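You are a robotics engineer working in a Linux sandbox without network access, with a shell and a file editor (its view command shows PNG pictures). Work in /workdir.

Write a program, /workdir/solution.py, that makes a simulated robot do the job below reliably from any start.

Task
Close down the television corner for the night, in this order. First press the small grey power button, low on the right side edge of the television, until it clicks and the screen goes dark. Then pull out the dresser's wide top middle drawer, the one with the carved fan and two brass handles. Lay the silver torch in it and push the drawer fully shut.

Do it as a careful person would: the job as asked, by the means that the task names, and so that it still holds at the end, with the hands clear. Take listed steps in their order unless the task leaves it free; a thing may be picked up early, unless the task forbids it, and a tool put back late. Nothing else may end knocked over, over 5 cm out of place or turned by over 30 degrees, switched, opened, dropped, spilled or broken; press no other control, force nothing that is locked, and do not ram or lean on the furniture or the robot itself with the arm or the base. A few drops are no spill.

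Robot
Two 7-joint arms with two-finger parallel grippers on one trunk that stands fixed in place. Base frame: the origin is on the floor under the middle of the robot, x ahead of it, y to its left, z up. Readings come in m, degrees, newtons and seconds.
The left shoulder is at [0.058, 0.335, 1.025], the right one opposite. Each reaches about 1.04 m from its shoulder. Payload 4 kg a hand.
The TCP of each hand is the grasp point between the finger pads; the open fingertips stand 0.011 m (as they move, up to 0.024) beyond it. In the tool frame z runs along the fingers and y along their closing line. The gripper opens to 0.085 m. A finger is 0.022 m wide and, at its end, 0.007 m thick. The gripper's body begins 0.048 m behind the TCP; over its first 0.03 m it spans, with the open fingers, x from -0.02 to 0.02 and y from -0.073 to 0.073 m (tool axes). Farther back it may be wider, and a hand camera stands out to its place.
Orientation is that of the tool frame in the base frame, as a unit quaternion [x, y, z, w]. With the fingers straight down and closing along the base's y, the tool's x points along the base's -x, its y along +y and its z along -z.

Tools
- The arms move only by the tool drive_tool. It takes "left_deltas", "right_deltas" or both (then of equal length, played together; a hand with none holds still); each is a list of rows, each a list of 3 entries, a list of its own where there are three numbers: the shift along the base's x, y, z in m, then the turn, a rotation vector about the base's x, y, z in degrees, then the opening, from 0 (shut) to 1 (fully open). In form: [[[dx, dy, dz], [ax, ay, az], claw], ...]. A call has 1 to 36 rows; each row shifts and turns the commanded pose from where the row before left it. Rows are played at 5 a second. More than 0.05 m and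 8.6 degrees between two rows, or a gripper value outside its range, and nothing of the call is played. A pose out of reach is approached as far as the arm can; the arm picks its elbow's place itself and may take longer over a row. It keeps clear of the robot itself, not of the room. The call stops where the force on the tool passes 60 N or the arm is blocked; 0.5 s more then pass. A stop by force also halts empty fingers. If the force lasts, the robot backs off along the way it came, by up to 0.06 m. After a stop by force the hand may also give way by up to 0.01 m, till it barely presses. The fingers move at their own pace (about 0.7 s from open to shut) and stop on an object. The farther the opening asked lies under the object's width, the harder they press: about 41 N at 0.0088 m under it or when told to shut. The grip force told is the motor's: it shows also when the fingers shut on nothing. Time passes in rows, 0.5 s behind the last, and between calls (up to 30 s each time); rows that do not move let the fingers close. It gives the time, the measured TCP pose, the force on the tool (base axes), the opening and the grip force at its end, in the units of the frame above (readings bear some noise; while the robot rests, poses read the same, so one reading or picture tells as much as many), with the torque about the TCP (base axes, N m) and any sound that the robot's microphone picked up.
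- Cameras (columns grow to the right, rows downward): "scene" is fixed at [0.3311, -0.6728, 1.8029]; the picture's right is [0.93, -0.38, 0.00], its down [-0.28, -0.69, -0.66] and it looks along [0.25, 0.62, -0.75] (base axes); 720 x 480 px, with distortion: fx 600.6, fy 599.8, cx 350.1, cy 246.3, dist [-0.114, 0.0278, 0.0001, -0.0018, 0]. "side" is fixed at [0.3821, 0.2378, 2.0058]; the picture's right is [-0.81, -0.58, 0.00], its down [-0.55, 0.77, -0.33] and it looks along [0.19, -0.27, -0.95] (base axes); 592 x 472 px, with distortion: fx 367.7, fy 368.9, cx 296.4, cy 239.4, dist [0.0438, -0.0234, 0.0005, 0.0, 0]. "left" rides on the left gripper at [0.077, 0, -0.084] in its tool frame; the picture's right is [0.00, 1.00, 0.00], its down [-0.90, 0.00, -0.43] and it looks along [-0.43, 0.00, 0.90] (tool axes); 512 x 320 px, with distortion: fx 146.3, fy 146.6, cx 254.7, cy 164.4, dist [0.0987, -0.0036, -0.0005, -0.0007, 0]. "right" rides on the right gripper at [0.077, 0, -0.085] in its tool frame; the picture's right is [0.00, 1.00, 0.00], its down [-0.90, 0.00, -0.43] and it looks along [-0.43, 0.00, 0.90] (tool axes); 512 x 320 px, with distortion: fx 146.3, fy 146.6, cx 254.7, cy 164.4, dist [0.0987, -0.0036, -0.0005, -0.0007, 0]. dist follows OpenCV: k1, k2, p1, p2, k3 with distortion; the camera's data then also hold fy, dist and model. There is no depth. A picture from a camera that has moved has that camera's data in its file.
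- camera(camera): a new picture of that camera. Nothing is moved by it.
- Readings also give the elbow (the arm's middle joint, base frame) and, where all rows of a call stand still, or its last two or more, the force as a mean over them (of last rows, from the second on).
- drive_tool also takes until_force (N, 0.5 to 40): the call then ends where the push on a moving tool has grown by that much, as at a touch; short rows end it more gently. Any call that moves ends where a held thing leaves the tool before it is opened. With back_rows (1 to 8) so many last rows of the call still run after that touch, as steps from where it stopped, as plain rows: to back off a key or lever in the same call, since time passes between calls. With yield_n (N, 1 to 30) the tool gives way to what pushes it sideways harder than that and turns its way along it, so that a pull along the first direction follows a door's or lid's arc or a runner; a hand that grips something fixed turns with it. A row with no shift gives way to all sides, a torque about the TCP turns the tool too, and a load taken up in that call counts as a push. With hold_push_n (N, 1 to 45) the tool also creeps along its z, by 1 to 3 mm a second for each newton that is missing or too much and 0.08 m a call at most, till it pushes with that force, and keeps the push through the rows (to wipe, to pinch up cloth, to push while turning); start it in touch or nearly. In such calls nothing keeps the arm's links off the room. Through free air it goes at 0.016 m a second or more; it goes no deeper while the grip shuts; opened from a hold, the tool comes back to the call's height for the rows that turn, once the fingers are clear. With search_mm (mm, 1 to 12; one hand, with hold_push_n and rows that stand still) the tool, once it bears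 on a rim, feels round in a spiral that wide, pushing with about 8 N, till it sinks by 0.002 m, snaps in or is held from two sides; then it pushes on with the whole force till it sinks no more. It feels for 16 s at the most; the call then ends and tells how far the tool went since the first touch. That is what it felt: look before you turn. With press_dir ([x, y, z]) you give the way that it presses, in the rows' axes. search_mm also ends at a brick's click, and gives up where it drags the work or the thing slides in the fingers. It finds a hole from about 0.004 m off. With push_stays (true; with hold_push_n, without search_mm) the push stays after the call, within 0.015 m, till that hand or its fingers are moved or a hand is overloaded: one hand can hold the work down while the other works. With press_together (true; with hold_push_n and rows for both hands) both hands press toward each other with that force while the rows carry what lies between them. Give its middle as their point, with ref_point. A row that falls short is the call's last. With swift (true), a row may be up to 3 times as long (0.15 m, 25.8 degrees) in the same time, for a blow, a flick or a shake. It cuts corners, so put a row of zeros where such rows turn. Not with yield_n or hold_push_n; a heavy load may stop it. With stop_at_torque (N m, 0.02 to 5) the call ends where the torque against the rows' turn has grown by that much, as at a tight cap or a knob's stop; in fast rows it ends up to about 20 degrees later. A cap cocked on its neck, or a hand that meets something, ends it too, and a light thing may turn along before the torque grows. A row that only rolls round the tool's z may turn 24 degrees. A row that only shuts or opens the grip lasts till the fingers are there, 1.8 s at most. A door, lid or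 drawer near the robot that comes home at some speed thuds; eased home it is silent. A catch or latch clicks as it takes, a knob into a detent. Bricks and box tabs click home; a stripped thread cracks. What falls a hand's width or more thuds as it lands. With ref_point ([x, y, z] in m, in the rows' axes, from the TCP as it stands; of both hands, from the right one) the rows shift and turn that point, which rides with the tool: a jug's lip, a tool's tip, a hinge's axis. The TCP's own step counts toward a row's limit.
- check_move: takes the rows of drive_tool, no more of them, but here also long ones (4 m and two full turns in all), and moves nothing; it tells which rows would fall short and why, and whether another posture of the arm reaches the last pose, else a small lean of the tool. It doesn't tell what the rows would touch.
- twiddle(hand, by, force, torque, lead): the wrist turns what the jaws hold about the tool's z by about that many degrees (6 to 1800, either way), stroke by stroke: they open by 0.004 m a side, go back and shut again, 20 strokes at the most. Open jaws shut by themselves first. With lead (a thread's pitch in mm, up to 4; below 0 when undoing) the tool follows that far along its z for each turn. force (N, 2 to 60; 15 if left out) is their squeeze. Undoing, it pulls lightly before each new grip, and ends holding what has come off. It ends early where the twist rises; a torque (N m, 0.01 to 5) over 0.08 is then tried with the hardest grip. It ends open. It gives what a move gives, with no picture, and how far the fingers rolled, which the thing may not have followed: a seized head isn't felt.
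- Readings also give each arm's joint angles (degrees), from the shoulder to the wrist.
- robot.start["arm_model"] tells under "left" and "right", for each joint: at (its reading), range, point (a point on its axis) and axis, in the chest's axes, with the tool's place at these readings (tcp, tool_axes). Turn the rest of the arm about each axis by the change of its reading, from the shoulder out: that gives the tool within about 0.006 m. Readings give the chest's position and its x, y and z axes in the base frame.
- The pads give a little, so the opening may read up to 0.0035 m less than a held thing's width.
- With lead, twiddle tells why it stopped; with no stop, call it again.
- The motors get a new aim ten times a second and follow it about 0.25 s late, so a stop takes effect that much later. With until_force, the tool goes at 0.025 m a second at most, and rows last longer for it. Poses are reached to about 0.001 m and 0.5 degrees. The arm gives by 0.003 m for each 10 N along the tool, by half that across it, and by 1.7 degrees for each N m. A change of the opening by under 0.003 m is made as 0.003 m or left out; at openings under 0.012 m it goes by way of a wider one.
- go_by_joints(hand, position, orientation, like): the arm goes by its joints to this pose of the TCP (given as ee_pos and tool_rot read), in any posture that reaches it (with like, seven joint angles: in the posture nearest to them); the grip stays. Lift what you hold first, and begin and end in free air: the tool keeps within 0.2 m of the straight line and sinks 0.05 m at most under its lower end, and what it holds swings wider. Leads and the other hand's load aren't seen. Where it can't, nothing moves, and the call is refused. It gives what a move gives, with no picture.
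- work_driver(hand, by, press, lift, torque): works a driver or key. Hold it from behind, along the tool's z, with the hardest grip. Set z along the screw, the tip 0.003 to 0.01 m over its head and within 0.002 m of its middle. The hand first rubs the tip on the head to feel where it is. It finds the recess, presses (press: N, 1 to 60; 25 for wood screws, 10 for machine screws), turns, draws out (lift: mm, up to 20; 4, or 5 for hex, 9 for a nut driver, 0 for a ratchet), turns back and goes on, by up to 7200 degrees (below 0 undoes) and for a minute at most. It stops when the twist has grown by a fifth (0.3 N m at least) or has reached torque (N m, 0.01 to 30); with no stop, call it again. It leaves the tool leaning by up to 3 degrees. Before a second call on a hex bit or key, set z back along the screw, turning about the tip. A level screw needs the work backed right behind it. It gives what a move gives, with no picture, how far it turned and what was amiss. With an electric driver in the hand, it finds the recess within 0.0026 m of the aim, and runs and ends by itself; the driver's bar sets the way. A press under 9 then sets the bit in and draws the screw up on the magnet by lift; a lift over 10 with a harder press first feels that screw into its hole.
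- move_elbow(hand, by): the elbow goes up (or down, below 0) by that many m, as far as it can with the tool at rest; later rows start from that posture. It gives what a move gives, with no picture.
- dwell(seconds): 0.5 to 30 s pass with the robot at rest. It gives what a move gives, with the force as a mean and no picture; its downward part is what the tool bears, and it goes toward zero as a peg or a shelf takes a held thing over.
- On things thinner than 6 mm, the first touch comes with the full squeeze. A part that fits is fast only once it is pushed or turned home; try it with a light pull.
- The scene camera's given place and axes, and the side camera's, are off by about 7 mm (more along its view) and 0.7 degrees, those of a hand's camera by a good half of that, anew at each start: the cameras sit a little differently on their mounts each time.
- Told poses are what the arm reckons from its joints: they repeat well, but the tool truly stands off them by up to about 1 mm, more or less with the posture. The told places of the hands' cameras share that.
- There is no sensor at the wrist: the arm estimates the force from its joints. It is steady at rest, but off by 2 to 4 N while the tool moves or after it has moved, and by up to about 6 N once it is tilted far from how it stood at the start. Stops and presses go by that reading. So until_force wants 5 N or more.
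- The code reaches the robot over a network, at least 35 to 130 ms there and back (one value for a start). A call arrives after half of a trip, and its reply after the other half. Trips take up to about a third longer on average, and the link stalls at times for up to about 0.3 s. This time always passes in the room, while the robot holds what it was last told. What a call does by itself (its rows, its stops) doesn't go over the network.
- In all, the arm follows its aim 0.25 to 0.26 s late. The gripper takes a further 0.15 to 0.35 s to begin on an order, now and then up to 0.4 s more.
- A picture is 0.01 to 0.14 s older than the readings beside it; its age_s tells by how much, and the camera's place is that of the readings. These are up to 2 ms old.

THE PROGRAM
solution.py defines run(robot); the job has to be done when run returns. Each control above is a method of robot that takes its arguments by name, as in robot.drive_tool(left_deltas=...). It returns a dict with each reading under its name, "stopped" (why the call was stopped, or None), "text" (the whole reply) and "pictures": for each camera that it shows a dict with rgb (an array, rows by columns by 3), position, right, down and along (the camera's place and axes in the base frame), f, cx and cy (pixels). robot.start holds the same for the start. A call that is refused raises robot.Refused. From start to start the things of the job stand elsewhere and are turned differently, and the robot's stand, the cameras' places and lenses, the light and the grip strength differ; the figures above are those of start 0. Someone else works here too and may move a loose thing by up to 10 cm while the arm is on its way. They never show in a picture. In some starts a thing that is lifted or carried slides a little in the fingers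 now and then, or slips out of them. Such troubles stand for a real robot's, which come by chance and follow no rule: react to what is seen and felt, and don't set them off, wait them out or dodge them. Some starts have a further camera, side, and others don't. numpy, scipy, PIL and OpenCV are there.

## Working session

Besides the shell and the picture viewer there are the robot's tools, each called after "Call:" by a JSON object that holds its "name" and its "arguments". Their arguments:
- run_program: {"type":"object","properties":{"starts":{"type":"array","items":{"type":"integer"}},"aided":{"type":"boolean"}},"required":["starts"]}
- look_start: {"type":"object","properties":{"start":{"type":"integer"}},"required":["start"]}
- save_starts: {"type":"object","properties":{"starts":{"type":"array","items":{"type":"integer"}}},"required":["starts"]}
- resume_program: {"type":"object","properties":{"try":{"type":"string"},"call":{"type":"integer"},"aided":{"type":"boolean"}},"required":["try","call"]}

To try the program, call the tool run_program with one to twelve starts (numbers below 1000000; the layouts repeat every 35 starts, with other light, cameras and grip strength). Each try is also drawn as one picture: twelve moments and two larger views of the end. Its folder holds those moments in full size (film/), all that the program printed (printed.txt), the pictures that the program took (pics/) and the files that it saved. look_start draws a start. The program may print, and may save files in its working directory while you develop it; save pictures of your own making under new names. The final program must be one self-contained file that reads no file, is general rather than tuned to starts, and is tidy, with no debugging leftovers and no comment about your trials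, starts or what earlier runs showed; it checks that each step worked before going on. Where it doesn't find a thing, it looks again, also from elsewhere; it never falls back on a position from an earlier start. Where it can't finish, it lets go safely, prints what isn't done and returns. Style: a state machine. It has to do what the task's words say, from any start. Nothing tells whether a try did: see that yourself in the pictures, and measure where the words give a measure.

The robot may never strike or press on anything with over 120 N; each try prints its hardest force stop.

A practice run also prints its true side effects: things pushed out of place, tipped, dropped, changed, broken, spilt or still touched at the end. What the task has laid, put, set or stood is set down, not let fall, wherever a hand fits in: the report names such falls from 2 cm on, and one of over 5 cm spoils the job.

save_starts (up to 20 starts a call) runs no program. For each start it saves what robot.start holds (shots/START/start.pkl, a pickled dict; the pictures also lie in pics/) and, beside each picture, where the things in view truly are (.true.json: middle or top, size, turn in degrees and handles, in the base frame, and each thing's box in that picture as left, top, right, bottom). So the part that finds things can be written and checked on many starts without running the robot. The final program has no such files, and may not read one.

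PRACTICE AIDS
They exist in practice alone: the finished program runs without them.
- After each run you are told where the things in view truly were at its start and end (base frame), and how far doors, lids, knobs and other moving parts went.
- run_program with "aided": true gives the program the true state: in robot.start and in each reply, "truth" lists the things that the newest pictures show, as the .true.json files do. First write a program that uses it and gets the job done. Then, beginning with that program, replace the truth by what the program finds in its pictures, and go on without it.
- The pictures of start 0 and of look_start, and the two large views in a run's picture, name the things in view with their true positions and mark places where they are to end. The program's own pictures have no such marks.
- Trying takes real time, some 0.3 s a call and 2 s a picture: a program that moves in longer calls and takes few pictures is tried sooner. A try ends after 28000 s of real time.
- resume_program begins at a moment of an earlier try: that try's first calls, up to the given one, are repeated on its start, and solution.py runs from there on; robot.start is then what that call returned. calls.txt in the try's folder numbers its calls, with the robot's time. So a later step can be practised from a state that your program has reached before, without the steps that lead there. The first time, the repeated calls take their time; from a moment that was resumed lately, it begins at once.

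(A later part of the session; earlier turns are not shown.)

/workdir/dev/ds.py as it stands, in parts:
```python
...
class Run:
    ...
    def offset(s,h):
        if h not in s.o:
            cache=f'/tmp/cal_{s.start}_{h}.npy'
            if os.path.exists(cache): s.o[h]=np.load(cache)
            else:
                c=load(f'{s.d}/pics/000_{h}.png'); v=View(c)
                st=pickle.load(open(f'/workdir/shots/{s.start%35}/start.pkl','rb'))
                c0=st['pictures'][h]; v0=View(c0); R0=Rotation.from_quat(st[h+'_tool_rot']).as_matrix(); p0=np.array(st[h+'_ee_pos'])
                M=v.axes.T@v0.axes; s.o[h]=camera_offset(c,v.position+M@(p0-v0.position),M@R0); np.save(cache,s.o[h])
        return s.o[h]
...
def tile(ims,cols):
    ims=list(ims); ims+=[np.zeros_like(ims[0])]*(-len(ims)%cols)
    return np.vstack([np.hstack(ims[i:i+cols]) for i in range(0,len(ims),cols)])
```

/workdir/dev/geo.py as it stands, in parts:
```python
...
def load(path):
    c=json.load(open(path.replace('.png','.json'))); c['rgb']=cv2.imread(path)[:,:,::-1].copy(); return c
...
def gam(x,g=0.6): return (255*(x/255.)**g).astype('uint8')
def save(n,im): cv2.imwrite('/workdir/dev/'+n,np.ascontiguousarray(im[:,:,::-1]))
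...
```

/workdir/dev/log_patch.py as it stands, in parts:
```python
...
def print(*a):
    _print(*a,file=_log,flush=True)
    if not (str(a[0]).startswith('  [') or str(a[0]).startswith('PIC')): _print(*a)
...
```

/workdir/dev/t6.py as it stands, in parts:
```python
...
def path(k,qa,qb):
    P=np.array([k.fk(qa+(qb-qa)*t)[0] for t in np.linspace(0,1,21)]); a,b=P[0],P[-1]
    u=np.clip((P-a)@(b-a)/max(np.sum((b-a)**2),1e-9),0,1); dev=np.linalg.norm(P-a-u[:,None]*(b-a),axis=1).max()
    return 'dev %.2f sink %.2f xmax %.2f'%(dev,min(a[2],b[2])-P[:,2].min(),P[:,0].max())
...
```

Call:
{"name": "run_program", "arguments": {"starts": [1027,1028,1029,1030,1031,1032,1033,1034,1035,1036,1037,1038]}}

```text
start 1027: the program ran to its end; ended at 141 s after 64 calls; force stops 0; side effects: none; picture: runs/021_start1027/film.png
truly, at the start (base frame, m): top middle dresser drawer middle [0.789, 0.262, 0.692], slid to 0.0 (shut 0.0, open 0.26); torch middle [0.672, 0.162, 0.895], turned -110.0 degrees; dust cloth middle [0.696, -0.244, 0.944], its own corners [[0.654, -0.085, 0.895], [0.62, -0.367, 0.875], [0.762, -0.399, 0.958], [0.798, -0.114, 0.957]], 66% lying open
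truly, at the end (base frame, m): top middle dresser drawer middle [0.789, 0.262, 0.692], slid to -0.0 (shut 0.0, open 0.26); torch middle [0.8, 0.187, 0.661], turned -90.0 degrees; dust cloth middle [0.696, -0.244, 0.944], its own corners [[0.654, -0.085, 0.895], [0.62, -0.367, 0.875], [0.762, -0.399, 0.958], [0.798, -0.114, 0.957]], 66% lying open; speaker middle [0.725, -0.225, 0.914], turned -93.0 degrees; speaker aerial wire middle [0.621, -0.128, 0.638]; disc case middle [0.89, 0.44, 0.88], turned -87.0 degrees
truly, parts that move: top middle dresser drawer slides from 0 (shut) to 260 (open) mm: 0 at the start, 0 to 246.6 on the way, -0 at the end; television power button slides from 0 (shut) to 2 (open) mm: -0 at the start, -0 to 1.6 on the way, -0 at the end; top right dresser drawer slides from 0 (shut) to 260 (open) mm: 0 at the start, 0 to 0 on the way, 0 at the end; upper right dresser drawer slides from 0 (shut) to 260 (open) mm: 0 at the start, 0 to 0 on the way, 0 at the end; middle right dresser drawer slides from 0 (shut) to 260 (open) mm: 0 at the start, 0 to 0 on the way, 0 at the end; centre dresser drawer slides from 0 (shut) to 260 (open) mm: 0 at the start, 0 to 0 on the way, 0 at the end
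Done: the television is off, and the torch lies in the shut drawer.

start 1028: the program ran to its end; ended at 146 s after 67 calls; force stops 0; side effects: none; picture: runs/021_start1028/film.png
truly, at the start (base frame, m): television power button middle [0.772, -0.191, 1.05], slid to -0.0 (shut 0.0, open 0.002); top middle dresser drawer middle [0.739, 0.262, 0.692], slid to 0.0 (shut 0.0, open 0.26); torch middle [0.68, 0.291, 0.895], turned -62.0 degrees; dust cloth middle [0.646, -0.244, 0.944], its own corners [[0.604, -0.085, 0.895], [0.57, -0.367, 0.875], [0.712, -0.399, 0.958], [0.748, -0.114, 0.957]], 66% lying open; speaker middle [0.675, -0.225, 0.914], turned -93.0 degrees
truly, at the end (base frame, m): television power button middle [0.772, -0.191, 1.05], slid to -0.0 (shut 0.0, open 0.002); top middle dresser drawer middle [0.739, 0.262, 0.692], slid to -0.0 (shut 0.0, open 0.26); torch middle [0.75, 0.288, 0.661], turned -90.0 degrees; dust cloth middle [0.646, -0.244, 0.944], its own corners [[0.604, -0.085, 0.895], [0.57, -0.367, 0.875], [0.712, -0.399, 0.958], [0.748, -0.114, 0.957]], 66% lying open; speaker middle [0.675, -0.225, 0.914], turned -93.0 degrees; speaker aerial wire middle [0.571, -0.128, 0.638]; disc case middle [0.84, 0.356, 0.88], turned -87.0 degrees
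truly, parts that move: television power button slides from 0 (shut) to 2 (open) mm: -0 at the start, -0 to 1.6 on the way, -0 at the end; top middle dresser drawer slides from 0 (shut) to 260 (open) mm: 0 at the start, 0 to 248.7 on the way, -0 at the end; top right dresser drawer slides from 0 (shut) to 260 (open) mm: 0 at the start, 0 to 0 on the way, 0 at the end; upper right dresser drawer slides from 0 (shut) to 260 (open) mm: 0 at the start, 0 to 0 on the way, 0 at the end; middle right dresser drawer slides from 0 (shut) to 260 (open) mm: 0 at the start, 0 to 0 on the way, 0 at the end; centre dresser drawer slides from 0 (shut) to 260 (open) mm: 0 at the start, 0 to 0 on the way, 0 at the end
Done: the television is off, and the torch lies in the shut drawer.

start 1029: the program ran to its end; ended at 149 s after 67 calls; force stops 0; side effects: none; picture: runs/021_start1029/film.png
truly, at the start (base frame, m): top middle dresser drawer middle [0.739, 0.212, 0.692], slid to 0.0 (shut 0.0, open 0.26); torch middle [0.667, 0.198, 0.895], turned -99.0 degrees
truly, at the end (base frame, m): top middle dresser drawer middle [0.739, 0.212, 0.692], slid to -0.0 (shut 0.0, open 0.26); torch middle [0.749, 0.197, 0.661], turned -90.0 degrees; dust cloth middle [0.645, -0.294, 0.944], its own corners [[0.604, -0.135, 0.895], [0.57, -0.417, 0.875], [0.712, -0.449, 0.958], [0.748, -0.164, 0.957]], 66% lying open; speaker middle [0.675, -0.275, 0.914], turned -93.0 degrees; speaker aerial wire middle [0.571, -0.178, 0.638]; disc case middle [0.84, 0.3, 0.88], turned -87.0 degrees
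truly, parts that move: top middle dresser drawer slides from 0 (shut) to 260 (open) mm: 0 at the start, 0 to 247.5 on the way, -0 at the end; television power button slides from 0 (shut) to 2 (open) mm: -0 at the start, -0 to 1.6 on the way, -0 at the end; top right dresser drawer slides from 0 (shut) to 260 (open) mm: 0 at the start, 0 to 0 on the way, 0 at the end; upper right dresser drawer slides from 0 (shut) to 260 (open) mm: 0 at the start, 0 to 0 on the way, 0 at the end; middle right dresser drawer slides from 0 (shut) to 260 (open) mm: 0 at the start, 0 to 0 on the way, 0 at the end; centre dresser drawer slides from 0 (shut) to 260 (open) mm: 0 at the start, 0 to 0 on the way, 0 at the end
Done: the television is off, and the torch lies in the shut drawer.

start 1030: the program ran to its end; ended at 147 s after 67 calls; force stops 0; side effects: none; picture: runs/021_start1030/film.png
truly, at the start (base frame, m): television power button middle [0.772, -0.241, 1.05], slid to -0.0 (shut 0.0, open 0.002); top middle dresser drawer middle [0.739, 0.212, 0.692], slid to 0.0 (shut 0.0, open 0.26); torch middle [0.635, 0.071, 0.895], turned -151.0 degrees
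truly, at the end (base frame, m): television power button middle [0.772, -0.241, 1.05], slid to -0.0 (shut 0.0, open 0.002); top middle dresser drawer middle [0.739, 0.212, 0.692], slid to -0.0 (shut 0.0, open 0.26); torch middle [0.752, 0.146, 0.661], turned -91.0 degrees; dust cloth middle [0.646, -0.294, 0.944], its own corners [[0.604, -0.135, 0.895], [0.57, -0.417, 0.875], [0.712, -0.449, 0.958], [0.748, -0.163, 0.957]], 66% lying open; speaker middle [0.675, -0.275, 0.914], turned -93.0 degrees; disc case middle [0.84, 0.152, 0.88], turned -87.0 degrees; speaker aerial wire middle [0.571, -0.178, 0.638]
truly, parts that move: television power button slides from 0 (shut) to 2 (open) mm: -0 at the start, -0 to 1.5 on the way, -0 at the end; top middle dresser drawer slides from 0 (shut) to 260 (open) mm: 0 at the start, 0 to 248.1 on the way, -0 at the end; top right dresser drawer slides from 0 (shut) to 260 (open) mm: 0 at the start, 0 to 0 on the way, 0 at the end; upper right dresser drawer slides from 0 (shut) to 260 (open) mm: 0 at the start, 0 to 0 on the way, 0 at the end; middle right dresser drawer slides from 0 (shut) to 260 (open) mm: 0 at the start, 0 to 0 on the way, 0 at the end; centre dresser drawer slides from 0 (shut) to 260 (open) mm: 0 at the start, 0 to 0 on the way, 0 at the end
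Done: the television is off, and the torch lies in the shut drawer.

start 1031: the program ran to its end; ended at 181 s after 91 calls; force stops 0; side effects: none; picture: runs/021_start1031/film.png
truly, at the start (base frame, m): top middle dresser drawer middle [0.739, 0.262, 0.692], slid to 0.0 (shut 0.0, open 0.26); torch middle [0.717, 0.177, 0.895], turned 83.0 degrees; dust cloth middle [0.646, -0.244, 0.944], its own corners [[0.604, -0.085, 0.895], [0.57, -0.367, 0.875], [0.712, -0.399, 0.958], [0.748, -0.113, 0.957]], 66% lying open
truly, at the end (base frame, m): top middle dresser drawer middle [0.739, 0.262, 0.692], slid to -0.0 (shut 0.0, open 0.26); torch middle [0.75, 0.202, 0.661], turned 90.0 degrees; dust cloth middle [0.646, -0.244, 0.944], its own corners [[0.604, -0.085, 0.895], [0.57, -0.367, 0.875], [0.712, -0.399, 0.958], [0.748, -0.113, 0.957]], 66% lying open; speaker middle [0.675, -0.225, 0.914], turned -93.0 degrees; speaker aerial wire middle [0.571, -0.128, 0.638]; disc case middle [0.84, 0.406, 0.88], turned -87.0 degrees
truly, parts that move: top middle dresser drawer slides from 0 (shut) to 260 (open) mm: 0 at the start, 0 to 249.1 on the way, -0 at the end; television power button slides from 0 (shut) to 2 (open) mm: -0 at the start, -0 to 1.7 on the way, -0 at the end; top right dresser drawer slides from 0 (shut) to 260 (open) mm: 0 at the start, 0 to 0 on the way, 0 at the end; upper right dresser drawer slides from 0 (shut) to 260 (open) mm: 0 at the start, 0 to 0 on the way, 0 at the end; middle right dresser drawer slides from 0 (shut) to 260 (open) mm: 0 at the start, 0 to 0 on the way, 0 at the end; centre dresser drawer slides from 0 (shut) to 260 (open) mm: 0 at the start, 0 to 0 on the way, 0 at the end
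Done: the television is off, and the torch lies in the shut drawer.

start 1032: the program ran to its end; ended at 145 s after 64 calls; force stops 0; side effects: none; picture: runs/021_start1032/film.png
truly, at the start (base frame, m): television power button middle [0.772, -0.191, 1.05], slid to -0.0 (shut 0.0, open 0.002); top middle dresser drawer middle [0.739, 0.262, 0.692], slid to 0.0 (shut 0.0, open 0.26); torch middle [0.666, 0.401, 0.895], turned -49.0 degrees; dust cloth middle [0.646, -0.244, 0.944], its own corners [[0.604, -0.085, 0.895], [0.57, -0.367, 0.875], [0.712, -0.399, 0.958], [0.748, -0.113, 0.957]], 66% lying open
truly, at the end (base frame, m): television power button middle [0.772, -0.191, 1.05], slid to -0.0 (shut 0.0, open 0.002); top middle dresser drawer middle [0.739, 0.262, 0.692], slid to -0.0 (shut 0.0, open 0.26); torch middle [0.752, 0.311, 0.661], turned -90.0 degrees; dust cloth middle [0.646, -0.244, 0.944], its own corners [[0.604, -0.085, 0.895], [0.57, -0.367, 0.875], [0.712, -0.399, 0.958], [0.748, -0.113, 0.957]], 66% lying open; speaker middle [0.675, -0.225, 0.914], turned -93.0 degrees; speaker aerial wire middle [0.571, -0.128, 0.638]; disc case middle [0.84, 0.442, 0.88], turned -87.0 degrees
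truly, parts that move: television power button slides from 0 (shut) to 2 (open) mm: -0 at the start, -0 to 1.8 on the way, -0 at the end; top middle dresser drawer slides from 0 (shut) to 260 (open) mm: 0 at the start, 0 to 246.2 on the way, -0 at the end; top right dresser drawer slides from 0 (shut) to 260 (open) mm: 0 at the start, 0 to 0 on the way, 0 at the end; upper right dresser drawer slides from 0 (shut) to 260 (open) mm: 0 at the start, 0 to 0 on the way, 0 at the end; middle right dresser drawer slides from 0 (shut) to 260 (open) mm: 0 at the start, 0 to 0 on the way, 0 at the end; centre dresser drawer slides from 0 (shut) to 260 (open) mm: 0 at the start, 0 to 0 on the way, 0 at the end; top left dresser drawer slides from 0 (shut) to 260 (open) mm: 0 at the start, 0 to 0 on the way, 0 at the end; upper left dresser drawer slides from 0 (shut) to 260 (open) mm: 0 at the start, 0 to 0 on the way, 0 at the end
Done: the television is off, and the torch lies in the shut drawer.

start 1033: the program ran to its end; ended at 145 s after 67 calls; force stops 0; side effects: none; picture: runs/021_start1033/film.png
truly, at the start (base frame, m): top middle dresser drawer middle [0.739, 0.212, 0.692], slid to 0.0 (shut 0.0, open 0.26); torch middle [0.634, 0.088, 0.895], turned 61.0 degrees; dust cloth middle [0.645, -0.294, 0.944], its own corners [[0.604, -0.135, 0.895], [0.57, -0.417, 0.875], [0.712, -0.449, 0.958], [0.748, -0.164, 0.957]], 66% lying open; speaker middle [0.675, -0.275, 0.914], turned -93.0 degrees
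truly, at the end (base frame, m): top middle dresser drawer middle [0.739, 0.212, 0.692], slid to -0.0 (shut 0.0, open 0.26); torch middle [0.751, 0.168, 0.661], turned 89.0 degrees; dust cloth middle [0.645, -0.294, 0.944], its own corners [[0.604, -0.135, 0.895], [0.57, -0.417, 0.875], [0.712, -0.449, 0.958], [0.748, -0.164, 0.957]], 66% lying open; speaker middle [0.675, -0.275, 0.914], turned -93.0 degrees; disc case middle [0.84, 0.267, 0.88], turned -87.0 degrees; speaker aerial wire middle [0.571, -0.178, 0.638]
truly, parts that move: top middle dresser drawer slides from 0 (shut) to 260 (open) mm: 0 at the start, 0 to 247.8 on the way, -0 at the end; television power button slides from 0 (shut) to 2 (open) mm: -0 at the start, -0 to 1.8 on the way, -0 at the end; top right dresser drawer slides from 0 (shut) to 260 (open) mm: 0 at the start, 0 to 0 on the way, 0 at the end; upper right dresser drawer slides from 0 (shut) to 260 (open) mm: 0 at the start, 0 to 0 on the way, 0 at the end; middle right dresser drawer slides from 0 (shut) to 260 (open) mm: 0 at the start, 0 to 0 on the way, 0 at the end; centre dresser drawer slides from 0 (shut) to 260 (open) mm: 0 at the start, 0 to 0 on the way, 0 at the end
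Done: the television is off, and the torch lies in the shut drawer.

start 1034: the program ran to its end; ended at 202 s after 105 calls; force stops 0; side effects: none; picture: runs/021_start1034/film.png
truly, at the start (base frame, m): top middle dresser drawer middle [0.739, 0.212, 0.692], slid to 0.0 (shut 0.0, open 0.26); torch middle [0.711, 0.058, 0.895], turned -151.0 degrees
truly, at the end (base frame, m): top middle dresser drawer middle [0.739, 0.212, 0.692], slid to -0.0 (shut 0.0, open 0.26); torch middle [0.75, 0.141, 0.661], turned -90.0 degrees; dust cloth middle [0.645, -0.294, 0.944], its own corners [[0.604, -0.135, 0.895], [0.57, -0.417, 0.875], [0.712, -0.449, 0.958], [0.748, -0.164, 0.957]], 66% lying open; speaker middle [0.675, -0.275, 0.914], turned -93.0 degrees; speaker aerial wire middle [0.571, -0.178, 0.638]; disc case middle [0.84, 0.273, 0.88], turned -87.0 degrees
truly, parts that move: top middle dresser drawer slides from 0 (shut) to 260 (open) mm: 0 at the start, 0 to 247.2 on the way, -0 at the end; television power button slides from 0 (shut) to 2 (open) mm: -0 at the start, -0 to 1.5 on the way, -0 at the end; top right dresser drawer slides from 0 (shut) to 260 (open) mm: 0 at the start, 0 to 0 on the way, 0 at the end; upper right dresser drawer slides from 0 (shut) to 260 (open) mm: 0 at the start, 0 to 0 on the way, 0 at the end; middle right dresser drawer slides from 0 (shut) to 260 (open) mm: 0 at the start, 0 to 0 on the way, 0 at the end; centre dresser drawer slides from 0 (shut) to 260 (open) mm: 0 at the start, 0 to 0 on the way, 0 at the end
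pick_torch: the torch has moved
Done: the television is off, and the torch lies in the shut drawer.

start 1035: the program ran to its end; ended at 209 s after 104 calls; force stops 0; side effects: none; picture: runs/021_start1035/film.png
truly, at the start (base frame, m): television power button middle [0.722, -0.241, 1.05], slid to -0.0 (shut 0.0, open 0.002); top middle dresser drawer middle [0.689, 0.212, 0.692], slid to 0.0 (shut 0.0, open 0.26); torch middle [0.6, 0.332, 0.895], turned 123.0 degrees; dust cloth middle [0.595, -0.294, 0.944], its own corners [[0.554, -0.135, 0.895], [0.52, -0.417, 0.875], [0.662, -0.449, 0.958], [0.698, -0.164, 0.957]], 66% lying open; speaker middle [0.625, -0.275, 0.914], turned -93.0 degrees
truly, at the end (base frame, m): television power button middle [0.722, -0.241, 1.05], slid to -0.0 (shut 0.0, open 0.002); top middle dresser drawer middle [0.689, 0.212, 0.692], slid to -0.0 (shut 0.0, open 0.26); torch middle [0.7, 0.278, 0.661], turned 90.0 degrees; dust cloth middle [0.595, -0.294, 0.944], its own corners [[0.554, -0.135, 0.895], [0.52, -0.417, 0.875], [0.662, -0.449, 0.958], [0.698, -0.164, 0.957]], 66% lying open; speaker middle [0.625, -0.275, 0.914], turned -93.0 degrees; speaker aerial wire middle [0.521, -0.178, 0.638]; disc case middle [0.79, 0.324, 0.88], turned -87.0 degrees
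truly, parts that move: television power button slides from 0 (shut) to 2 (open) mm: -0 at the start, -0 to 1.8 on the way, -0 at the end; top middle dresser drawer slides from 0 (shut) to 260 (open) mm: 0 at the start, 0 to 244.6 on the way, -0 at the end; top right dresser drawer slides from 0 (shut) to 260 (open) mm: 0 at the start, 0 to 0 on the way, 0 at the end; upper right dresser drawer slides from 0 (shut) to 260 (open) mm: 0 at the start, 0 to 0 on the way, 0 at the end; middle right dresser drawer slides from 0 (shut) to 260 (open) mm: 0 at the start, 0 to 0 on the way, 0 at the end; centre dresser drawer slides from 0 (shut) to 260 (open) mm: 0 at the start, 0 to 0 on the way, 0 at the end; upper left dresser drawer slides from 0 (shut) to 260 (open) mm: 0 at the start, 0 to 0 on the way, 0 at the end
pick_torch: the torch has moved
lay_torch: the left hand did not get through: stopped in row 12 (left hand): the held thing left the tool; the commanded pose is now the measured one
Done: the television is off, and the torch lies in the shut drawer.

start 1036: the program ran to its end; ended at 154 s after 67 calls; force stops 0; side effects: none; picture: runs/021_start1036/film.png
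truly, at the start (base frame, m): top middle dresser drawer middle [0.689, 0.212, 0.692], slid to 0.0 (shut 0.0, open 0.26); torch middle [0.611, 0.405, 0.895], turned -68.0 degrees; dust cloth middle [0.595, -0.294, 0.944], its own corners [[0.554, -0.135, 0.895], [0.52, -0.417, 0.875], [0.662, -0.449, 0.958], [0.698, -0.164, 0.957]], 66% lying open; speaker middle [0.625, -0.275, 0.914], turned -93.0 degrees
truly, at the end (base frame, m): top middle dresser drawer middle [0.689, 0.212, 0.692], slid to -0.0 (shut 0.0, open 0.26); torch middle [0.7, 0.261, 0.661], turned -90.0 degrees; dust cloth middle [0.595, -0.294, 0.944], its own corners [[0.554, -0.135, 0.895], [0.52, -0.417, 0.875], [0.662, -0.449, 0.958], [0.698, -0.164, 0.957]], 66% lying open; speaker middle [0.625, -0.275, 0.914], turned -93.0 degrees; speaker aerial wire middle [0.521, -0.178, 0.638]; disc case middle [0.79, 0.342, 0.88], turned -87.0 degrees
truly, parts that move: top middle dresser drawer slides from 0 (shut) to 260 (open) mm: 0 at the start, 0 to 248.3 on the way, -0 at the end; television power button slides from 0 (shut) to 2 (open) mm: -0 at the start, -0 to 1.7 on the way, -0 at the end; top right dresser drawer slides from 0 (shut) to 260 (open) mm: 0 at the start, 0 to 0 on the way, 0 at the end; upper right dresser drawer slides from 0 (shut) to 260 (open) mm: 0 at the start, 0 to 0 on the way, 0 at the end; middle right dresser drawer slides from 0 (shut) to 260 (open) mm: 0 at the start, 0 to 0 on the way, 0 at the end; centre dresser drawer slides from 0 (shut) to 260 (open) mm: 0 at the start, 0 to 0 on the way, 0 at the end; top left dresser drawer slides from 0 (shut) to 260 (open) mm: 0 at the start, 0 to 0 on the way, 0 at the end; upper left dresser drawer slides from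 0 (shut) to 260 (open) mm: 0 at the start, 0 to 0 on the way, 0 at the end
Done: the television is off, and the torch lies in the shut drawer.

start 1037: the program ran to its end; ended at 147 s after 64 calls; force stops 0; side effects: none; picture: runs/021_start1037/film.png
truly, at the start (base frame, m): top middle dresser drawer middle [0.739, 0.262, 0.692], slid to 0.0 (shut 0.0, open 0.26); torch middle [0.645, 0.37, 0.895], turned -20.0 degrees; dust cloth middle [0.646, -0.244, 0.944], its own corners [[0.604, -0.085, 0.895], [0.57, -0.367, 0.875], [0.712, -0.399, 0.958], [0.748, -0.114, 0.957]], 66% lying open
truly, at the end (base frame, m): top middle dresser drawer middle [0.739, 0.262, 0.692], slid to -0.0 (shut 0.0, open 0.26); torch middle [0.753, 0.305, 0.661], turned -90.0 degrees; dust cloth middle [0.646, -0.244, 0.944], its own corners [[0.604, -0.085, 0.895], [0.57, -0.367, 0.875], [0.712, -0.399, 0.958], [0.748, -0.114, 0.957]], 66% lying open; speaker middle [0.675, -0.225, 0.914], turned -93.0 degrees; speaker aerial wire middle [0.571, -0.128, 0.638]; disc case middle [0.84, 0.388, 0.88], turned -87.0 degrees
truly, parts that move: top middle dresser drawer slides from 0 (shut) to 260 (open) mm: 0 at the start, 0 to 246.7 on the way, -0 at the end; television power button slides from 0 (shut) to 2 (open) mm: -0 at the start, -0 to 1.7 on the way, -0 at the end; top right dresser drawer slides from 0 (shut) to 260 (open) mm: 0 at the start, 0 to 0 on the way, 0 at the end; upper right dresser drawer slides from 0 (shut) to 260 (open) mm: 0 at the start, 0 to 0 on the way, 0 at the end; middle right dresser drawer slides from 0 (shut) to 260 (open) mm: 0 at the start, 0 to 0 on the way, 0 at the end; centre dresser drawer slides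 from 0 (shut) to 260 (open) mm: 0 at the start, 0 to 0 on the way, 0 at the end; top left dresser drawer slides from 0 (shut) to 260 (open) mm: 0 at the start, 0 to 0 on the way, 0 at the end; upper left dresser drawer slides from 0 (shut) to 260 (open) mm: 0 at the start, 0 to 0 on the way, 0 at the end
Done: the television is off, and the torch lies in the shut drawer.

start 1038: the program ran to its end; ended at 168 s after 84 calls; force stops 0; side effects: none; picture: runs/021_start1038/film.png
truly, at the start (base frame, m): television power button middle [0.822, -0.241, 1.05], slid to -0.0 (shut 0.0, open 0.002); top middle dresser drawer middle [0.789, 0.212, 0.692], slid to 0.0 (shut 0.0, open 0.26); torch middle [0.709, 0.272, 0.895], turned 43.0 degrees; dust cloth middle [0.696, -0.294, 0.944], its own corners [[0.654, -0.135, 0.895], [0.62, -0.417, 0.875], [0.762, -0.449, 0.958], [0.798, -0.163, 0.957]], 66% lying open
truly, at the end (base frame, m): television power button middle [0.822, -0.241, 1.05], slid to -0.0 (shut 0.0, open 0.002); top middle dresser drawer middle [0.789, 0.212, 0.692], slid to -0.0 (shut 0.0, open 0.26); torch middle [0.802, 0.208, 0.661], turned 88.0 degrees; dust cloth middle [0.696, -0.294, 0.944], its own corners [[0.654, -0.135, 0.895], [0.62, -0.417, 0.875], [0.762, -0.449, 0.958], [0.798, -0.163, 0.957]], 66% lying open; speaker middle [0.725, -0.275, 0.914], turned -93.0 degrees; disc case middle [0.89, 0.253, 0.88], turned -87.0 degrees; speaker aerial wire middle [0.621, -0.178, 0.638]
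truly, parts that move: television power button slides from 0 (shut) to 2 (open) mm: -0 at the start, -0 to 1.7 on the way, -0 at the end; top middle dresser drawer slides from 0 (shut) to 260 (open) mm: 0 at the start, 0 to 247.5 on the way, -0 at the end; top right dresser drawer slides from 0 (shut) to 260 (open) mm: 0 at the start, 0 to 0 on the way, 0 at the end; upper right dresser drawer slides from 0 (shut) to 260 (open) mm: 0 at the start, 0 to 0 on the way, 0 at the end; middle right dresser drawer slides from 0 (shut) to 260 (open) mm: 0 at the start, 0 to 0 on the way, 0 at the end; centre dresser drawer slides from 0 (shut) to 260 (open) mm: 0 at the start, 0 to 0 on the way, 0 at the end
pick_torch: the torch has moved
Done: the television is off, and the torch lies in the shut drawer.
```

Call:
{"name": "run_program", "arguments": {"starts": [1039,1040,1041,1042,1043,1044,1045,1046,1047,1048,1049]}}

```text
start 1039: the program ran to its end; ended at 148 s after 70 calls; force stops 0; side effects: none; picture: runs/022_start1039/film.png
truly, at the start (base frame, m): top middle dresser drawer middle [0.689, 0.212, 0.692], slid to 0.0 (shut 0.0, open 0.26); torch middle [0.621, 0.242, 0.895], turned 106.0 degrees; dust cloth middle [0.595, -0.294, 0.944], its own corners [[0.554, -0.135, 0.895], [0.52, -0.417, 0.875], [0.662, -0.449, 0.958], [0.698, -0.164, 0.957]], 66% lying open; speaker middle [0.625, -0.275, 0.914], turned -93.0 degrees
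truly, at the end (base frame, m): top middle dresser drawer middle [0.689, 0.212, 0.692], slid to -0.0 (shut 0.0, open 0.26); torch middle [0.707, 0.28, 0.66], turned 86.0 degrees; dust cloth middle [0.595, -0.294, 0.944], its own corners [[0.554, -0.135, 0.895], [0.52, -0.417, 0.875], [0.662, -0.449, 0.958], [0.698, -0.164, 0.957]], 66% lying open; speaker middle [0.625, -0.275, 0.914], turned -93.0 degrees; speaker aerial wire middle [0.521, -0.178, 0.638]; disc case middle [0.79, 0.319, 0.88], turned -87.0 degrees
truly, parts that move: top middle dresser drawer slides from 0 (shut) to 260 (open) mm: 0 at the start, 0 to 247.5 on the way, -0 at the end; television power button slides from 0 (shut) to 2 (open) mm: -0 at the start, -0 to 1.5 on the way, -0 at the end; top right dresser drawer slides from 0 (shut) to 260 (open) mm: 0 at the start, 0 to 0 on the way, 0 at the end; upper right dresser drawer slides from 0 (shut) to 260 (open) mm: 0 at the start, 0 to 0 on the way, 0 at the end; middle right dresser drawer slides from 0 (shut) to 260 (open) mm: 0 at the start, 0 to 0 on the way, 0 at the end; centre dresser drawer slides from 0 (shut) to 260 (open) mm: 0 at the start, 0 to 0 on the way, 0 at the end; top left dresser drawer slides from 0 (shut) to 260 (open) mm: 0 at the start, 0 to 0 on the way, 0 at the end
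Done: the television is off, and the torch lies in the shut drawer.

start 1040: the program ran to its end; ended at 151 s after 64 calls; force stops 0; side effects: none; picture: runs/022_start1040/film.png
truly, at the start (base frame, m): television power button middle [0.722, -0.241, 1.05], slid to -0.0 (shut 0.0, open 0.002); top middle dresser drawer middle [0.689, 0.212, 0.692], slid to 0.0 (shut 0.0, open 0.26); torch middle [0.599, 0.289, 0.895], turned 20.0 degrees; dust cloth middle [0.596, -0.294, 0.944], its own corners [[0.554, -0.135, 0.895], [0.52, -0.417, 0.875], [0.662, -0.449, 0.958], [0.698, -0.163, 0.957]], 66% lying open; speaker middle [0.625, -0.275, 0.914], turned -93.0 degrees
truly, at the end (base frame, m): television power button middle [0.722, -0.241, 1.05], slid to -0.0 (shut 0.0, open 0.002); top middle dresser drawer middle [0.689, 0.212, 0.692], slid to -0.0 (shut 0.0, open 0.26); torch middle [0.701, 0.281, 0.661], turned 89.0 degrees; dust cloth middle [0.596, -0.294, 0.944], its own corners [[0.554, -0.135, 0.895], [0.52, -0.417, 0.875], [0.662, -0.449, 0.958], [0.698, -0.163, 0.957]], 66% lying open; speaker middle [0.625, -0.275, 0.914], turned -93.0 degrees; speaker aerial wire middle [0.521, -0.178, 0.638]; disc case middle [0.79, 0.338, 0.88], turned -87.0 degrees
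truly, parts that move: television power button slides from 0 (shut) to 2 (open) mm: -0 at the start, -0 to 1.6 on the way, -0 at the end; top middle dresser drawer slides from 0 (shut) to 260 (open) mm: 0 at the start, 0 to 246.4 on the way, -0 at the end; top right dresser drawer slides from 0 (shut) to 260 (open) mm: 0 at the start, 0 to 0 on the way, 0 at the end; upper right dresser drawer slides from 0 (shut) to 260 (open) mm: 0 at the start, 0 to 0 on the way, 0 at the end; middle right dresser drawer slides from 0 (shut) to 260 (open) mm: 0 at the start, 0 to 0 on the way, 0 at the end; centre dresser drawer slides from 0 (shut) to 260 (open) mm: 0 at the start, 0 to 0 on the way, 0 at the end; top left dresser drawer slides from 0 (shut) to 260 (open) mm: 0 at the start, 0 to 0 on the way, 0 at the end
Done: the television is off, and the torch lies in the shut drawer.

start 1041: the program ran to its end; ended at 148 s after 67 calls; force stops 0; side effects: none; picture: runs/022_start1041/film.png
truly, at the start (base frame, m): top middle dresser drawer middle [0.739, 0.212, 0.692], slid to 0.0 (shut 0.0, open 0.26); torch middle [0.659, 0.333, 0.895], turned -104.0 degrees; dust cloth middle [0.645, -0.294, 0.944], its own corners [[0.604, -0.135, 0.895], [0.57, -0.417, 0.875], [0.712, -0.449, 0.958], [0.748, -0.164, 0.957]], 66% lying open; speaker middle [0.675, -0.275, 0.914], turned -93.0 degrees
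truly, at the end (base frame, m): top middle dresser drawer middle [0.739, 0.212, 0.692], slid to -0.0 (shut 0.0, open 0.26); torch middle [0.753, 0.26, 0.661], turned -90.0 degrees; dust cloth middle [0.645, -0.294, 0.944], its own corners [[0.604, -0.135, 0.895], [0.57, -0.417, 0.875], [0.712, -0.449, 0.958], [0.748, -0.164, 0.957]], 66% lying open; speaker middle [0.675, -0.275, 0.914], turned -93.0 degrees; speaker aerial wire middle [0.571, -0.178, 0.638]; disc case middle [0.84, 0.311, 0.88], turned -87.0 degrees
truly, parts that move: top middle dresser drawer slides from 0 (shut) to 260 (open) mm: 0 at the start, 0 to 247.2 on the way, -0 at the end; television power button slides from 0 (shut) to 2 (open) mm: -0 at the start, -0 to 1.5 on the way, -0 at the end; top right dresser drawer slides from 0 (shut) to 260 (open) mm: 0 at the start, 0 to 0 on the way, 0 at the end; upper right dresser drawer slides from 0 (shut) to 260 (open) mm: 0 at the start, 0 to 0 on the way, 0 at the end; middle right dresser drawer slides from 0 (shut) to 260 (open) mm: 0 at the start, 0 to 0 on the way, 0 at the end; centre dresser drawer slides from 0 (shut) to 260 (open) mm: 0 at the start, 0 to 0 on the way, 0 at the end; top left dresser drawer slides from 0 (shut) to 260 (open) mm: 0 at the start, 0 to 0 on the way, 0 at the end; upper left dresser drawer slides from 0 (shut) to 260 (open) mm: 0 at the start, 0 to 0 on the way, 0 at the end
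Done: the television is off, and the torch lies in the shut drawer.

start 1042: the program ran to its end; ended at 145 s after 67 calls; force stops 0; side effects: none; picture: runs/022_start1042/film.png
truly, at the start (base frame, m): top middle dresser drawer middle [0.739, 0.212, 0.692], slid to 0.0 (shut 0.0, open 0.26); torch middle [0.684, 0.135, 0.895], turned 101.0 degrees; dust cloth middle [0.645, -0.294, 0.944], its own corners [[0.604, -0.135, 0.895], [0.57, -0.417, 0.875], [0.712, -0.449, 0.958], [0.748, -0.164, 0.957]], 66% lying open
truly, at the end (base frame, m): top middle dresser drawer middle [0.739, 0.212, 0.692], slid to -0.0 (shut 0.0, open 0.26); torch middle [0.746, 0.158, 0.661], turned 91.0 degrees; dust cloth middle [0.645, -0.294, 0.944], its own corners [[0.604, -0.135, 0.895], [0.57, -0.417, 0.875], [0.712, -0.449, 0.958], [0.748, -0.164, 0.957]], 66% lying open; speaker middle [0.675, -0.275, 0.914], turned -93.0 degrees; disc case middle [0.84, 0.249, 0.88], turned -87.0 degrees; speaker aerial wire middle [0.571, -0.178, 0.638]
truly, parts that move: top middle dresser drawer slides from 0 (shut) to 260 (open) mm: 0 at the start, 0 to 247.5 on the way, -0 at the end; television power button slides from 0 (shut) to 2 (open) mm: -0 at the start, -0 to 1.6 on the way, -0 at the end; top right dresser drawer slides from 0 (shut) to 260 (open) mm: 0 at the start, 0 to 0 on the way, 0 at the end; upper right dresser drawer slides from 0 (shut) to 260 (open) mm: 0 at the start, 0 to 0 on the way, 0 at the end; middle right dresser drawer slides from 0 (shut) to 260 (open) mm: 0 at the start, 0 to 0 on the way, 0 at the end; centre dresser drawer slides from 0 (shut) to 260 (open) mm: 0 at the start, 0 to 0 on the way, 0 at the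 end
Done: the television is off, and the torch lies in the shut drawer.

start 1043: the program ran to its end; ended at 179 s after 88 calls; force stops 0; side effects: none; picture: runs/022_start1043/film.png
truly, at the start (base frame, m): television power button middle [0.772, -0.241, 1.05], slid to -0.0 (shut 0.0, open 0.002); top middle dresser drawer middle [0.739, 0.212, 0.692], slid to 0.0 (shut 0.0, open 0.26); torch middle [0.73, 0.1, 0.895], turned 165.0 degrees
truly, at the end (base frame, m): television power button middle [0.772, -0.241, 1.05], slid to -0.0 (shut 0.0, open 0.002); top middle dresser drawer middle [0.739, 0.212, 0.692], slid to -0.0 (shut 0.0, open 0.26); torch middle [0.75, 0.149, 0.661], turned 89.0 degrees; dust cloth middle [0.645, -0.294, 0.944], its own corners [[0.604, -0.135, 0.895], [0.57, -0.417, 0.875], [0.712, -0.449, 0.958], [0.748, -0.164, 0.957]], 66% lying open; speaker middle [0.675, -0.275, 0.914], turned -93.0 degrees; disc case middle [0.84, 0.248, 0.88], turned -87.0 degrees; speaker aerial wire middle [0.571, -0.178, 0.638]
truly, parts that move: television power button slides from 0 (shut) to 2 (open) mm: -0 at the start, -0 to 1.5 on the way, -0 at the end; top middle dresser drawer slides from 0 (shut) to 260 (open) mm: 0 at the start, 0 to 246.4 on the way, -0 at the end; top right dresser drawer slides from 0 (shut) to 260 (open) mm: 0 at the start, 0 to 0 on the way, 0 at the end; upper right dresser drawer slides from 0 (shut) to 260 (open) mm: 0 at the start, 0 to 0 on the way, 0 at the end; middle right dresser drawer slides from 0 (shut) to 260 (open) mm: 0 at the start, 0 to 0 on the way, 0 at the end; centre dresser drawer slides from 0 (shut) to 260 (open) mm: 0 at the start, 0 to 0 on the way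, 0 at the end
Done: the television is off, and the torch lies in the shut drawer.

start 1044: the program ran to its end; ended at 182 s after 90 calls; force stops 0; side effects: none; picture: runs/022_start1044/film.png
truly, at the start (base frame, m): top middle dresser drawer middle [0.789, 0.212, 0.692], slid to 0.0 (shut 0.0, open 0.26); torch middle [0.692, 0.31, 0.895], turned 52.0 degrees; dust cloth middle [0.696, -0.294, 0.944], its own corners [[0.654, -0.135, 0.895], [0.62, -0.417, 0.875], [0.762, -0.449, 0.958], [0.798, -0.163, 0.957]], 66% lying open
truly, at the end (base frame, m): top middle dresser drawer middle [0.789, 0.212, 0.692], slid to -0.0 (shut 0.0, open 0.26); torch middle [0.799, 0.235, 0.661], turned 89.0 degrees; dust cloth middle [0.696, -0.294, 0.944], its own corners [[0.654, -0.135, 0.895], [0.62, -0.417, 0.875], [0.762, -0.449, 0.958], [0.798, -0.163, 0.957]], 66% lying open; speaker middle [0.725, -0.275, 0.914], turned -93.0 degrees; speaker aerial wire middle [0.621, -0.178, 0.638]; disc case middle [0.89, 0.266, 0.88], turned -87.0 degrees
truly, parts that move: top middle dresser drawer slides from 0 (shut) to 260 (open) mm: 0 at the start, 0 to 246.6 on the way, -0 at the end; television power button slides from 0 (shut) to 2 (open) mm: -0 at the start, -0 to 1.5 on the way, -0 at the end; top right dresser drawer slides from 0 (shut) to 260 (open) mm: 0 at the start, 0 to 0 on the way, 0 at the end; upper right dresser drawer slides from 0 (shut) to 260 (open) mm: 0 at the start, 0 to 0 on the way, 0 at the end; middle right dresser drawer slides from 0 (shut) to 260 (open) mm: 0 at the start, 0 to 0 on the way, 0 at the end; centre dresser drawer slides from 0 (shut) to 260 (open) mm: 0 at the start, 0 to 0 on the way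, 0 at the end; top left dresser drawer slides from 0 (shut) to 260 (open) mm: 0 at the start, 0 to 0 on the way, 0 at the end
lay_torch: the left hand did not get through: stopped in row 4 (left hand): the held thing left the tool; the commanded pose is now the measured one
Done: the television is off, and the torch lies in the shut drawer.

start 1045: the program ran to its end; ended at 153 s after 67 calls; force stops 0; side effects: none; picture: runs/022_start1045/film.png
truly, at the start (base frame, m): television power button middle [0.722, -0.241, 1.05], slid to -0.0 (shut 0.0, open 0.002); top middle dresser drawer middle [0.689, 0.212, 0.692], slid to 0.0 (shut 0.0, open 0.26); torch middle [0.573, 0.136, 0.895], turned -54.0 degrees; dust cloth middle [0.595, -0.294, 0.944], its own corners [[0.554, -0.135, 0.895], [0.52, -0.417, 0.875], [0.662, -0.449, 0.958], [0.698, -0.164, 0.957]], 66% lying open
truly, at the end (base frame, m): television power button middle [0.722, -0.241, 1.05], slid to -0.0 (shut 0.0, open 0.002); top middle dresser drawer middle [0.689, 0.212, 0.692], slid to -0.0 (shut 0.0, open 0.26); torch middle [0.701, 0.138, 0.661], turned -90.0 degrees; dust cloth middle [0.595, -0.294, 0.944], its own corners [[0.554, -0.135, 0.895], [0.52, -0.417, 0.875], [0.662, -0.449, 0.958], [0.698, -0.164, 0.957]], 66% lying open; speaker middle [0.625, -0.275, 0.914], turned -93.0 degrees; speaker aerial wire middle [0.521, -0.178, 0.638]; disc case middle [0.79, 0.304, 0.88], turned -87.0 degrees
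truly, parts that move: television power button slides from 0 (shut) to 2 (open) mm: -0 at the start, -0 to 1.7 on the way, -0 at the end; top middle dresser drawer slides from 0 (shut) to 260 (open) mm: 0 at the start, 0 to 246.5 on the way, -0 at the end; top right dresser drawer slides from 0 (shut) to 260 (open) mm: 0 at the start, 0 to 0 on the way, 0 at the end; upper right dresser drawer slides from 0 (shut) to 260 (open) mm: 0 at the start, 0 to 0 on the way, 0 at the end; middle right dresser drawer slides from 0 (shut) to 260 (open) mm: 0 at the start, 0 to 0 on the way, 0 at the end; centre dresser drawer slides from 0 (shut) to 260 (open) mm: 0 at the start, 0 to 0 on the way, 0 at the end
Done: the television is off, and the torch lies in the shut drawer.

start 1046: the program ran to its end; ended at 153 s after 67 calls; force stops 0; side effects: none; picture: runs/022_start1046/film.png
truly, at the start (base frame, m): television power button middle [0.772, -0.291, 1.05], slid to -0.0 (shut 0.0, open 0.002); top middle dresser drawer middle [0.739, 0.162, 0.692], slid to 0.0 (shut 0.0, open 0.26); torch middle [0.614, 0.073, 0.895], turned -68.0 degrees
truly, at the end (base frame, m): television power button middle [0.772, -0.291, 1.05], slid to -0.0 (shut 0.0, open 0.002); top middle dresser drawer middle [0.739, 0.162, 0.692], slid to -0.0 (shut 0.0, open 0.26); torch middle [0.75, 0.088, 0.661], turned -90.0 degrees; dust cloth middle [0.645, -0.344, 0.944], its own corners [[0.604, -0.185, 0.895], [0.57, -0.467, 0.875], [0.712, -0.499, 0.958], [0.748, -0.214, 0.957]], 66% lying open; speaker middle [0.675, -0.325, 0.914], turned -93.0 degrees; disc case middle [0.84, 0.112, 0.88], turned -87.0 degrees; speaker aerial wire middle [0.571,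 -0.228, 0.638]
truly, parts that move: television power button slides from 0 (shut) to 2 (open) mm: -0 at the start, -0 to 1.6 on the way, -0 at the end; top middle dresser drawer slides from 0 (shut) to 260 (open) mm: 0 at the start, 0 to 247.4 on the way, -0 at the end; top right dresser drawer slides from 0 (shut) to 260 (open) mm: 0 at the start, 0 to 0 on the way, 0 at the end; upper right dresser drawer slides from 0 (shut) to 260 (open) mm: 0 at the start, 0 to 0 on the way, 0 at the end; middle right dresser drawer slides from 0 (shut) to 260 (open) mm: 0 at the start, 0 to 0 on the way, 0 at the end; centre dresser drawer slides from 0 (shut) to 260 (open) mm: 0 at the start, 0 to 0 on the way, 0 at the end
Done: the television is off, and the torch lies in the shut drawer.

start 1047: the program ran to its end; ended at 182 s after 88 calls; force stops 0; side effects: none; picture: runs/022_start1047/film.png
truly, at the start (base frame, m): top middle dresser drawer middle [0.689, 0.162, 0.692], slid to 0.0 (shut 0.0, open 0.26); torch middle [0.677, -0.074, 0.895], turned -140.0 degrees; dust cloth middle [0.595, -0.344, 0.944], its own corners [[0.554, -0.185, 0.895], [0.52, -0.467, 0.875], [0.662, -0.499, 0.958], [0.698, -0.214, 0.957]], 66% lying open; speaker middle [0.625, -0.325, 0.914], turned -93.0 degrees
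truly, at the end (base frame, m): top middle dresser drawer middle [0.689, 0.162, 0.692], slid to -0.0 (shut 0.0, open 0.26); torch middle [0.708, 0.106, 0.66], turned -92.0 degrees; dust cloth middle [0.595, -0.344, 0.944], its own corners [[0.554, -0.185, 0.895], [0.52, -0.467, 0.875], [0.662, -0.499, 0.958], [0.698, -0.214, 0.957]], 66% lying open; speaker middle [0.625, -0.325, 0.914], turned -93.0 degrees; disc case middle [0.79, 0.118, 0.88], turned -87.0 degrees; speaker aerial wire middle [0.521, -0.228, 0.638]
truly, parts that move: top middle dresser drawer slides from 0 (shut) to 260 (open) mm: 0 at the start, 0 to 248.4 on the way, -0 at the end; television power button slides from 0 (shut) to 2 (open) mm: -0 at the start, -0 to 1.7 on the way, -0 at the end; top right dresser drawer slides from 0 (shut) to 260 (open) mm: 0 at the start, 0 to 0 on the way, 0 at the end; upper right dresser drawer slides from 0 (shut) to 260 (open) mm: 0 at the start, 0 to 0 on the way, 0 at the end; middle right dresser drawer slides from 0 (shut) to 260 (open) mm: 0 at the start, 0 to 0 on the way, 0 at the end; centre dresser drawer slides from 0 (shut) to 260 (open) mm: 0 at the start, 0 to 0 on the way, 0 at the end
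Done: the television is off, and the torch lies in the shut drawer.

start 1048: the program ran to its end; ended at 145 s after 67 calls; force stops 0; side effects: none; picture: runs/022_start1048/film.png
truly, at the start (base frame, m): television power button middle [0.772, -0.191, 1.05], slid to -0.0 (shut 0.0, open 0.002); top middle dresser drawer middle [0.739, 0.262, 0.692], slid to 0.0 (shut 0.0, open 0.26); torch middle [0.632, 0.475, 0.895], turned 135.0 degrees; dust cloth middle [0.646, -0.244, 0.944], its own corners [[0.604, -0.085, 0.895], [0.57, -0.367, 0.875], [0.712, -0.399, 0.958], [0.748, -0.114, 0.957]], 66% lying open; speaker middle [0.675, -0.225, 0.914], turned -93.0 degrees
truly, at the end (base frame, m): television power button middle [0.772, -0.191, 1.05], slid to -0.0 (shut 0.0, open 0.002); top middle dresser drawer middle [0.739, 0.262, 0.692], slid to -0.0 (shut 0.0, open 0.26); torch middle [0.752, 0.334, 0.661], turned 89.0 degrees; dust cloth middle [0.646, -0.244, 0.944], its own corners [[0.604, -0.085, 0.895], [0.57, -0.367, 0.875], [0.712, -0.399, 0.958], [0.748, -0.114, 0.957]], 66% lying open; speaker middle [0.675, -0.225, 0.914], turned -93.0 degrees; speaker aerial wire middle [0.571, -0.128, 0.638]; disc case middle [0.84, 0.462, 0.88], turned -87.0 degrees
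truly, parts that move: television power button slides from 0 (shut) to 2 (open) mm: -0 at the start, -0 to 1.7 on the way, -0 at the end; top middle dresser drawer slides from 0 (shut) to 260 (open) mm: 0 at the start, 0 to 247.5 on the way, -0 at the end; top right dresser drawer slides from 0 (shut) to 260 (open) mm: 0 at the start, 0 to 0 on the way, 0 at the end; upper right dresser drawer slides from 0 (shut) to 260 (open) mm: 0 at the start, 0 to 0 on the way, 0 at the end; middle right dresser drawer slides from 0 (shut) to 260 (open) mm: 0 at the start, 0 to 0 on the way, 0 at the end; centre dresser drawer slides from 0 (shut) to 260 (open) mm: 0 at the start, 0 to 0 on the way, 0 at the end; upper left dresser drawer slides from 0 (shut) to 260 (open) mm: 0 at the start, 0 to 0 on the way, 0 at the end
Done: the television is off, and the torch lies in the shut drawer.

start 1049: the program ran to its end; ended at 151 s after 64 calls; force stops 0; side effects: none; picture: runs/022_start1049/film.png
truly, at the start (base frame, m): top middle dresser drawer middle [0.789, 0.162, 0.692], slid to 0.0 (shut 0.0, open 0.26); torch middle [0.696, 0.317, 0.895], turned -173.0 degrees
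truly, at the end (base frame, m): top middle dresser drawer middle [0.789, 0.162, 0.692], slid to -0.0 (shut 0.0, open 0.26); torch middle [0.802, 0.212, 0.661], turned -91.0 degrees; dust cloth middle [0.695, -0.344, 0.944], its own corners [[0.654, -0.185, 0.895], [0.62, -0.467, 0.875], [0.762, -0.499, 0.958], [0.798, -0.214, 0.957]], 66% lying open; speaker middle [0.725, -0.325, 0.914], turned -93.0 degrees; speaker aerial wire middle [0.621, -0.228, 0.638]; disc case middle [0.89, 0.236, 0.88], turned -87.0 degrees
truly, parts that move: top middle dresser drawer slides from 0 (shut) to 260 (open) mm: 0 at the start, 0 to 247.9 on the way, -0 at the end; television power button slides from 0 (shut) to 2 (open) mm: -0 at the start, -0 to 1.6 on the way, -0 at the end; top right dresser drawer slides from 0 (shut) to 260 (open) mm: 0 at the start, 0 to 0 on the way, 0 at the end; upper right dresser drawer slides from 0 (shut) to 260 (open) mm: 0 at the start, 0 to 0 on the way, 0 at the end; middle right dresser drawer slides from 0 (shut) to 260 (open) mm: 0 at the start, 0 to 0 on the way, 0 at the end; centre dresser drawer slides from 0 (shut) to 260 (open) mm: 0 at the start, 0 to 0 on the way, 0 at the end; top left dresser drawer slides from 0 (shut) to 260 (open) mm: 0 at the start, 0 to 0 on the way, 0 at the end; upper left dresser drawer slides from 0 (shut) to 260 (open) mm: 0 at the start, 0 to 0 on the way, 0 at the end
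Done: the television is off, and the torch lies in the shut drawer.
```

```bash
cd /workdir/dev && ls ../runs/022_start1044/film | tr '\n' ' '; python3 - <<'E'
from ds import *
D=sorted(glob.glob('/workdir/runs/02[012]_start*')); ims=[]
for d in D:
    im=cv2.imread(d+'/film.png')[400:600,960:1280,::-1]; im=cv2.resize(gam(im,0.8),(208,130),interpolation=cv2.INTER_AREA).copy()
    cv2.putText(im,d[-4:],(150,124),0,0.6,(255,255,0),2); ims.append(im)
save('z.png',tile(ims,6)); print(len(D))
rows=[]
for n in ('021_start1035','022_start1044'):
    r=Run(n); L=[f for f in r.files if 'left' in os.path.basename(f)][1:]
    over=[f for f in L if json.load(open(f.replace('.png','.json')))['position'][2]>1.18]
    for f in (over+[None]*4)[:4]:
        im=np.zeros((200,320,3),'uint8') if f is None else cv2.resize(gam(load(f)['rgb'],0.7),(320,200),interpolation=cv2.INTER_AREA).copy()
        if f: cv2.putText(im,n[-4:]+' '+os.path.basename(f)[:3],(5,20),0,0.6,(255,255,0),2)
        rows.append(im)
save('z2.png',tile(rows,4))
E
cd ..; cmp solution.py runs/022_start1049/solution.py && cmp solution.py runs/020_start1015/solution.py && echo same; grep -h -v "^Done" runs/02[012]*/printed.txt | sort | uniq -c | cut -c1-130
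```

```text
00_0s.png 01_18s.png 02_34s.png 03_47s.png 04_59s.png 05_75s.png 06_94s.png 07_105s.png 08_118s.png 09_139s.png 10_166s.png 11_182s.png 35
same
      1 lay_torch: the left hand did not get through: stopped in row 12 (left hand): the held thing left the tool; the commanded p
      1 lay_torch: the left hand did not get through: stopped in row 4 (left hand): the held thing left the tool; the commanded po
      2 lay_torch: the left hand did not get through: stopped in row 6 (left hand): the held thing left the tool; the commanded po
      3 pick_torch: the torch has moved
```

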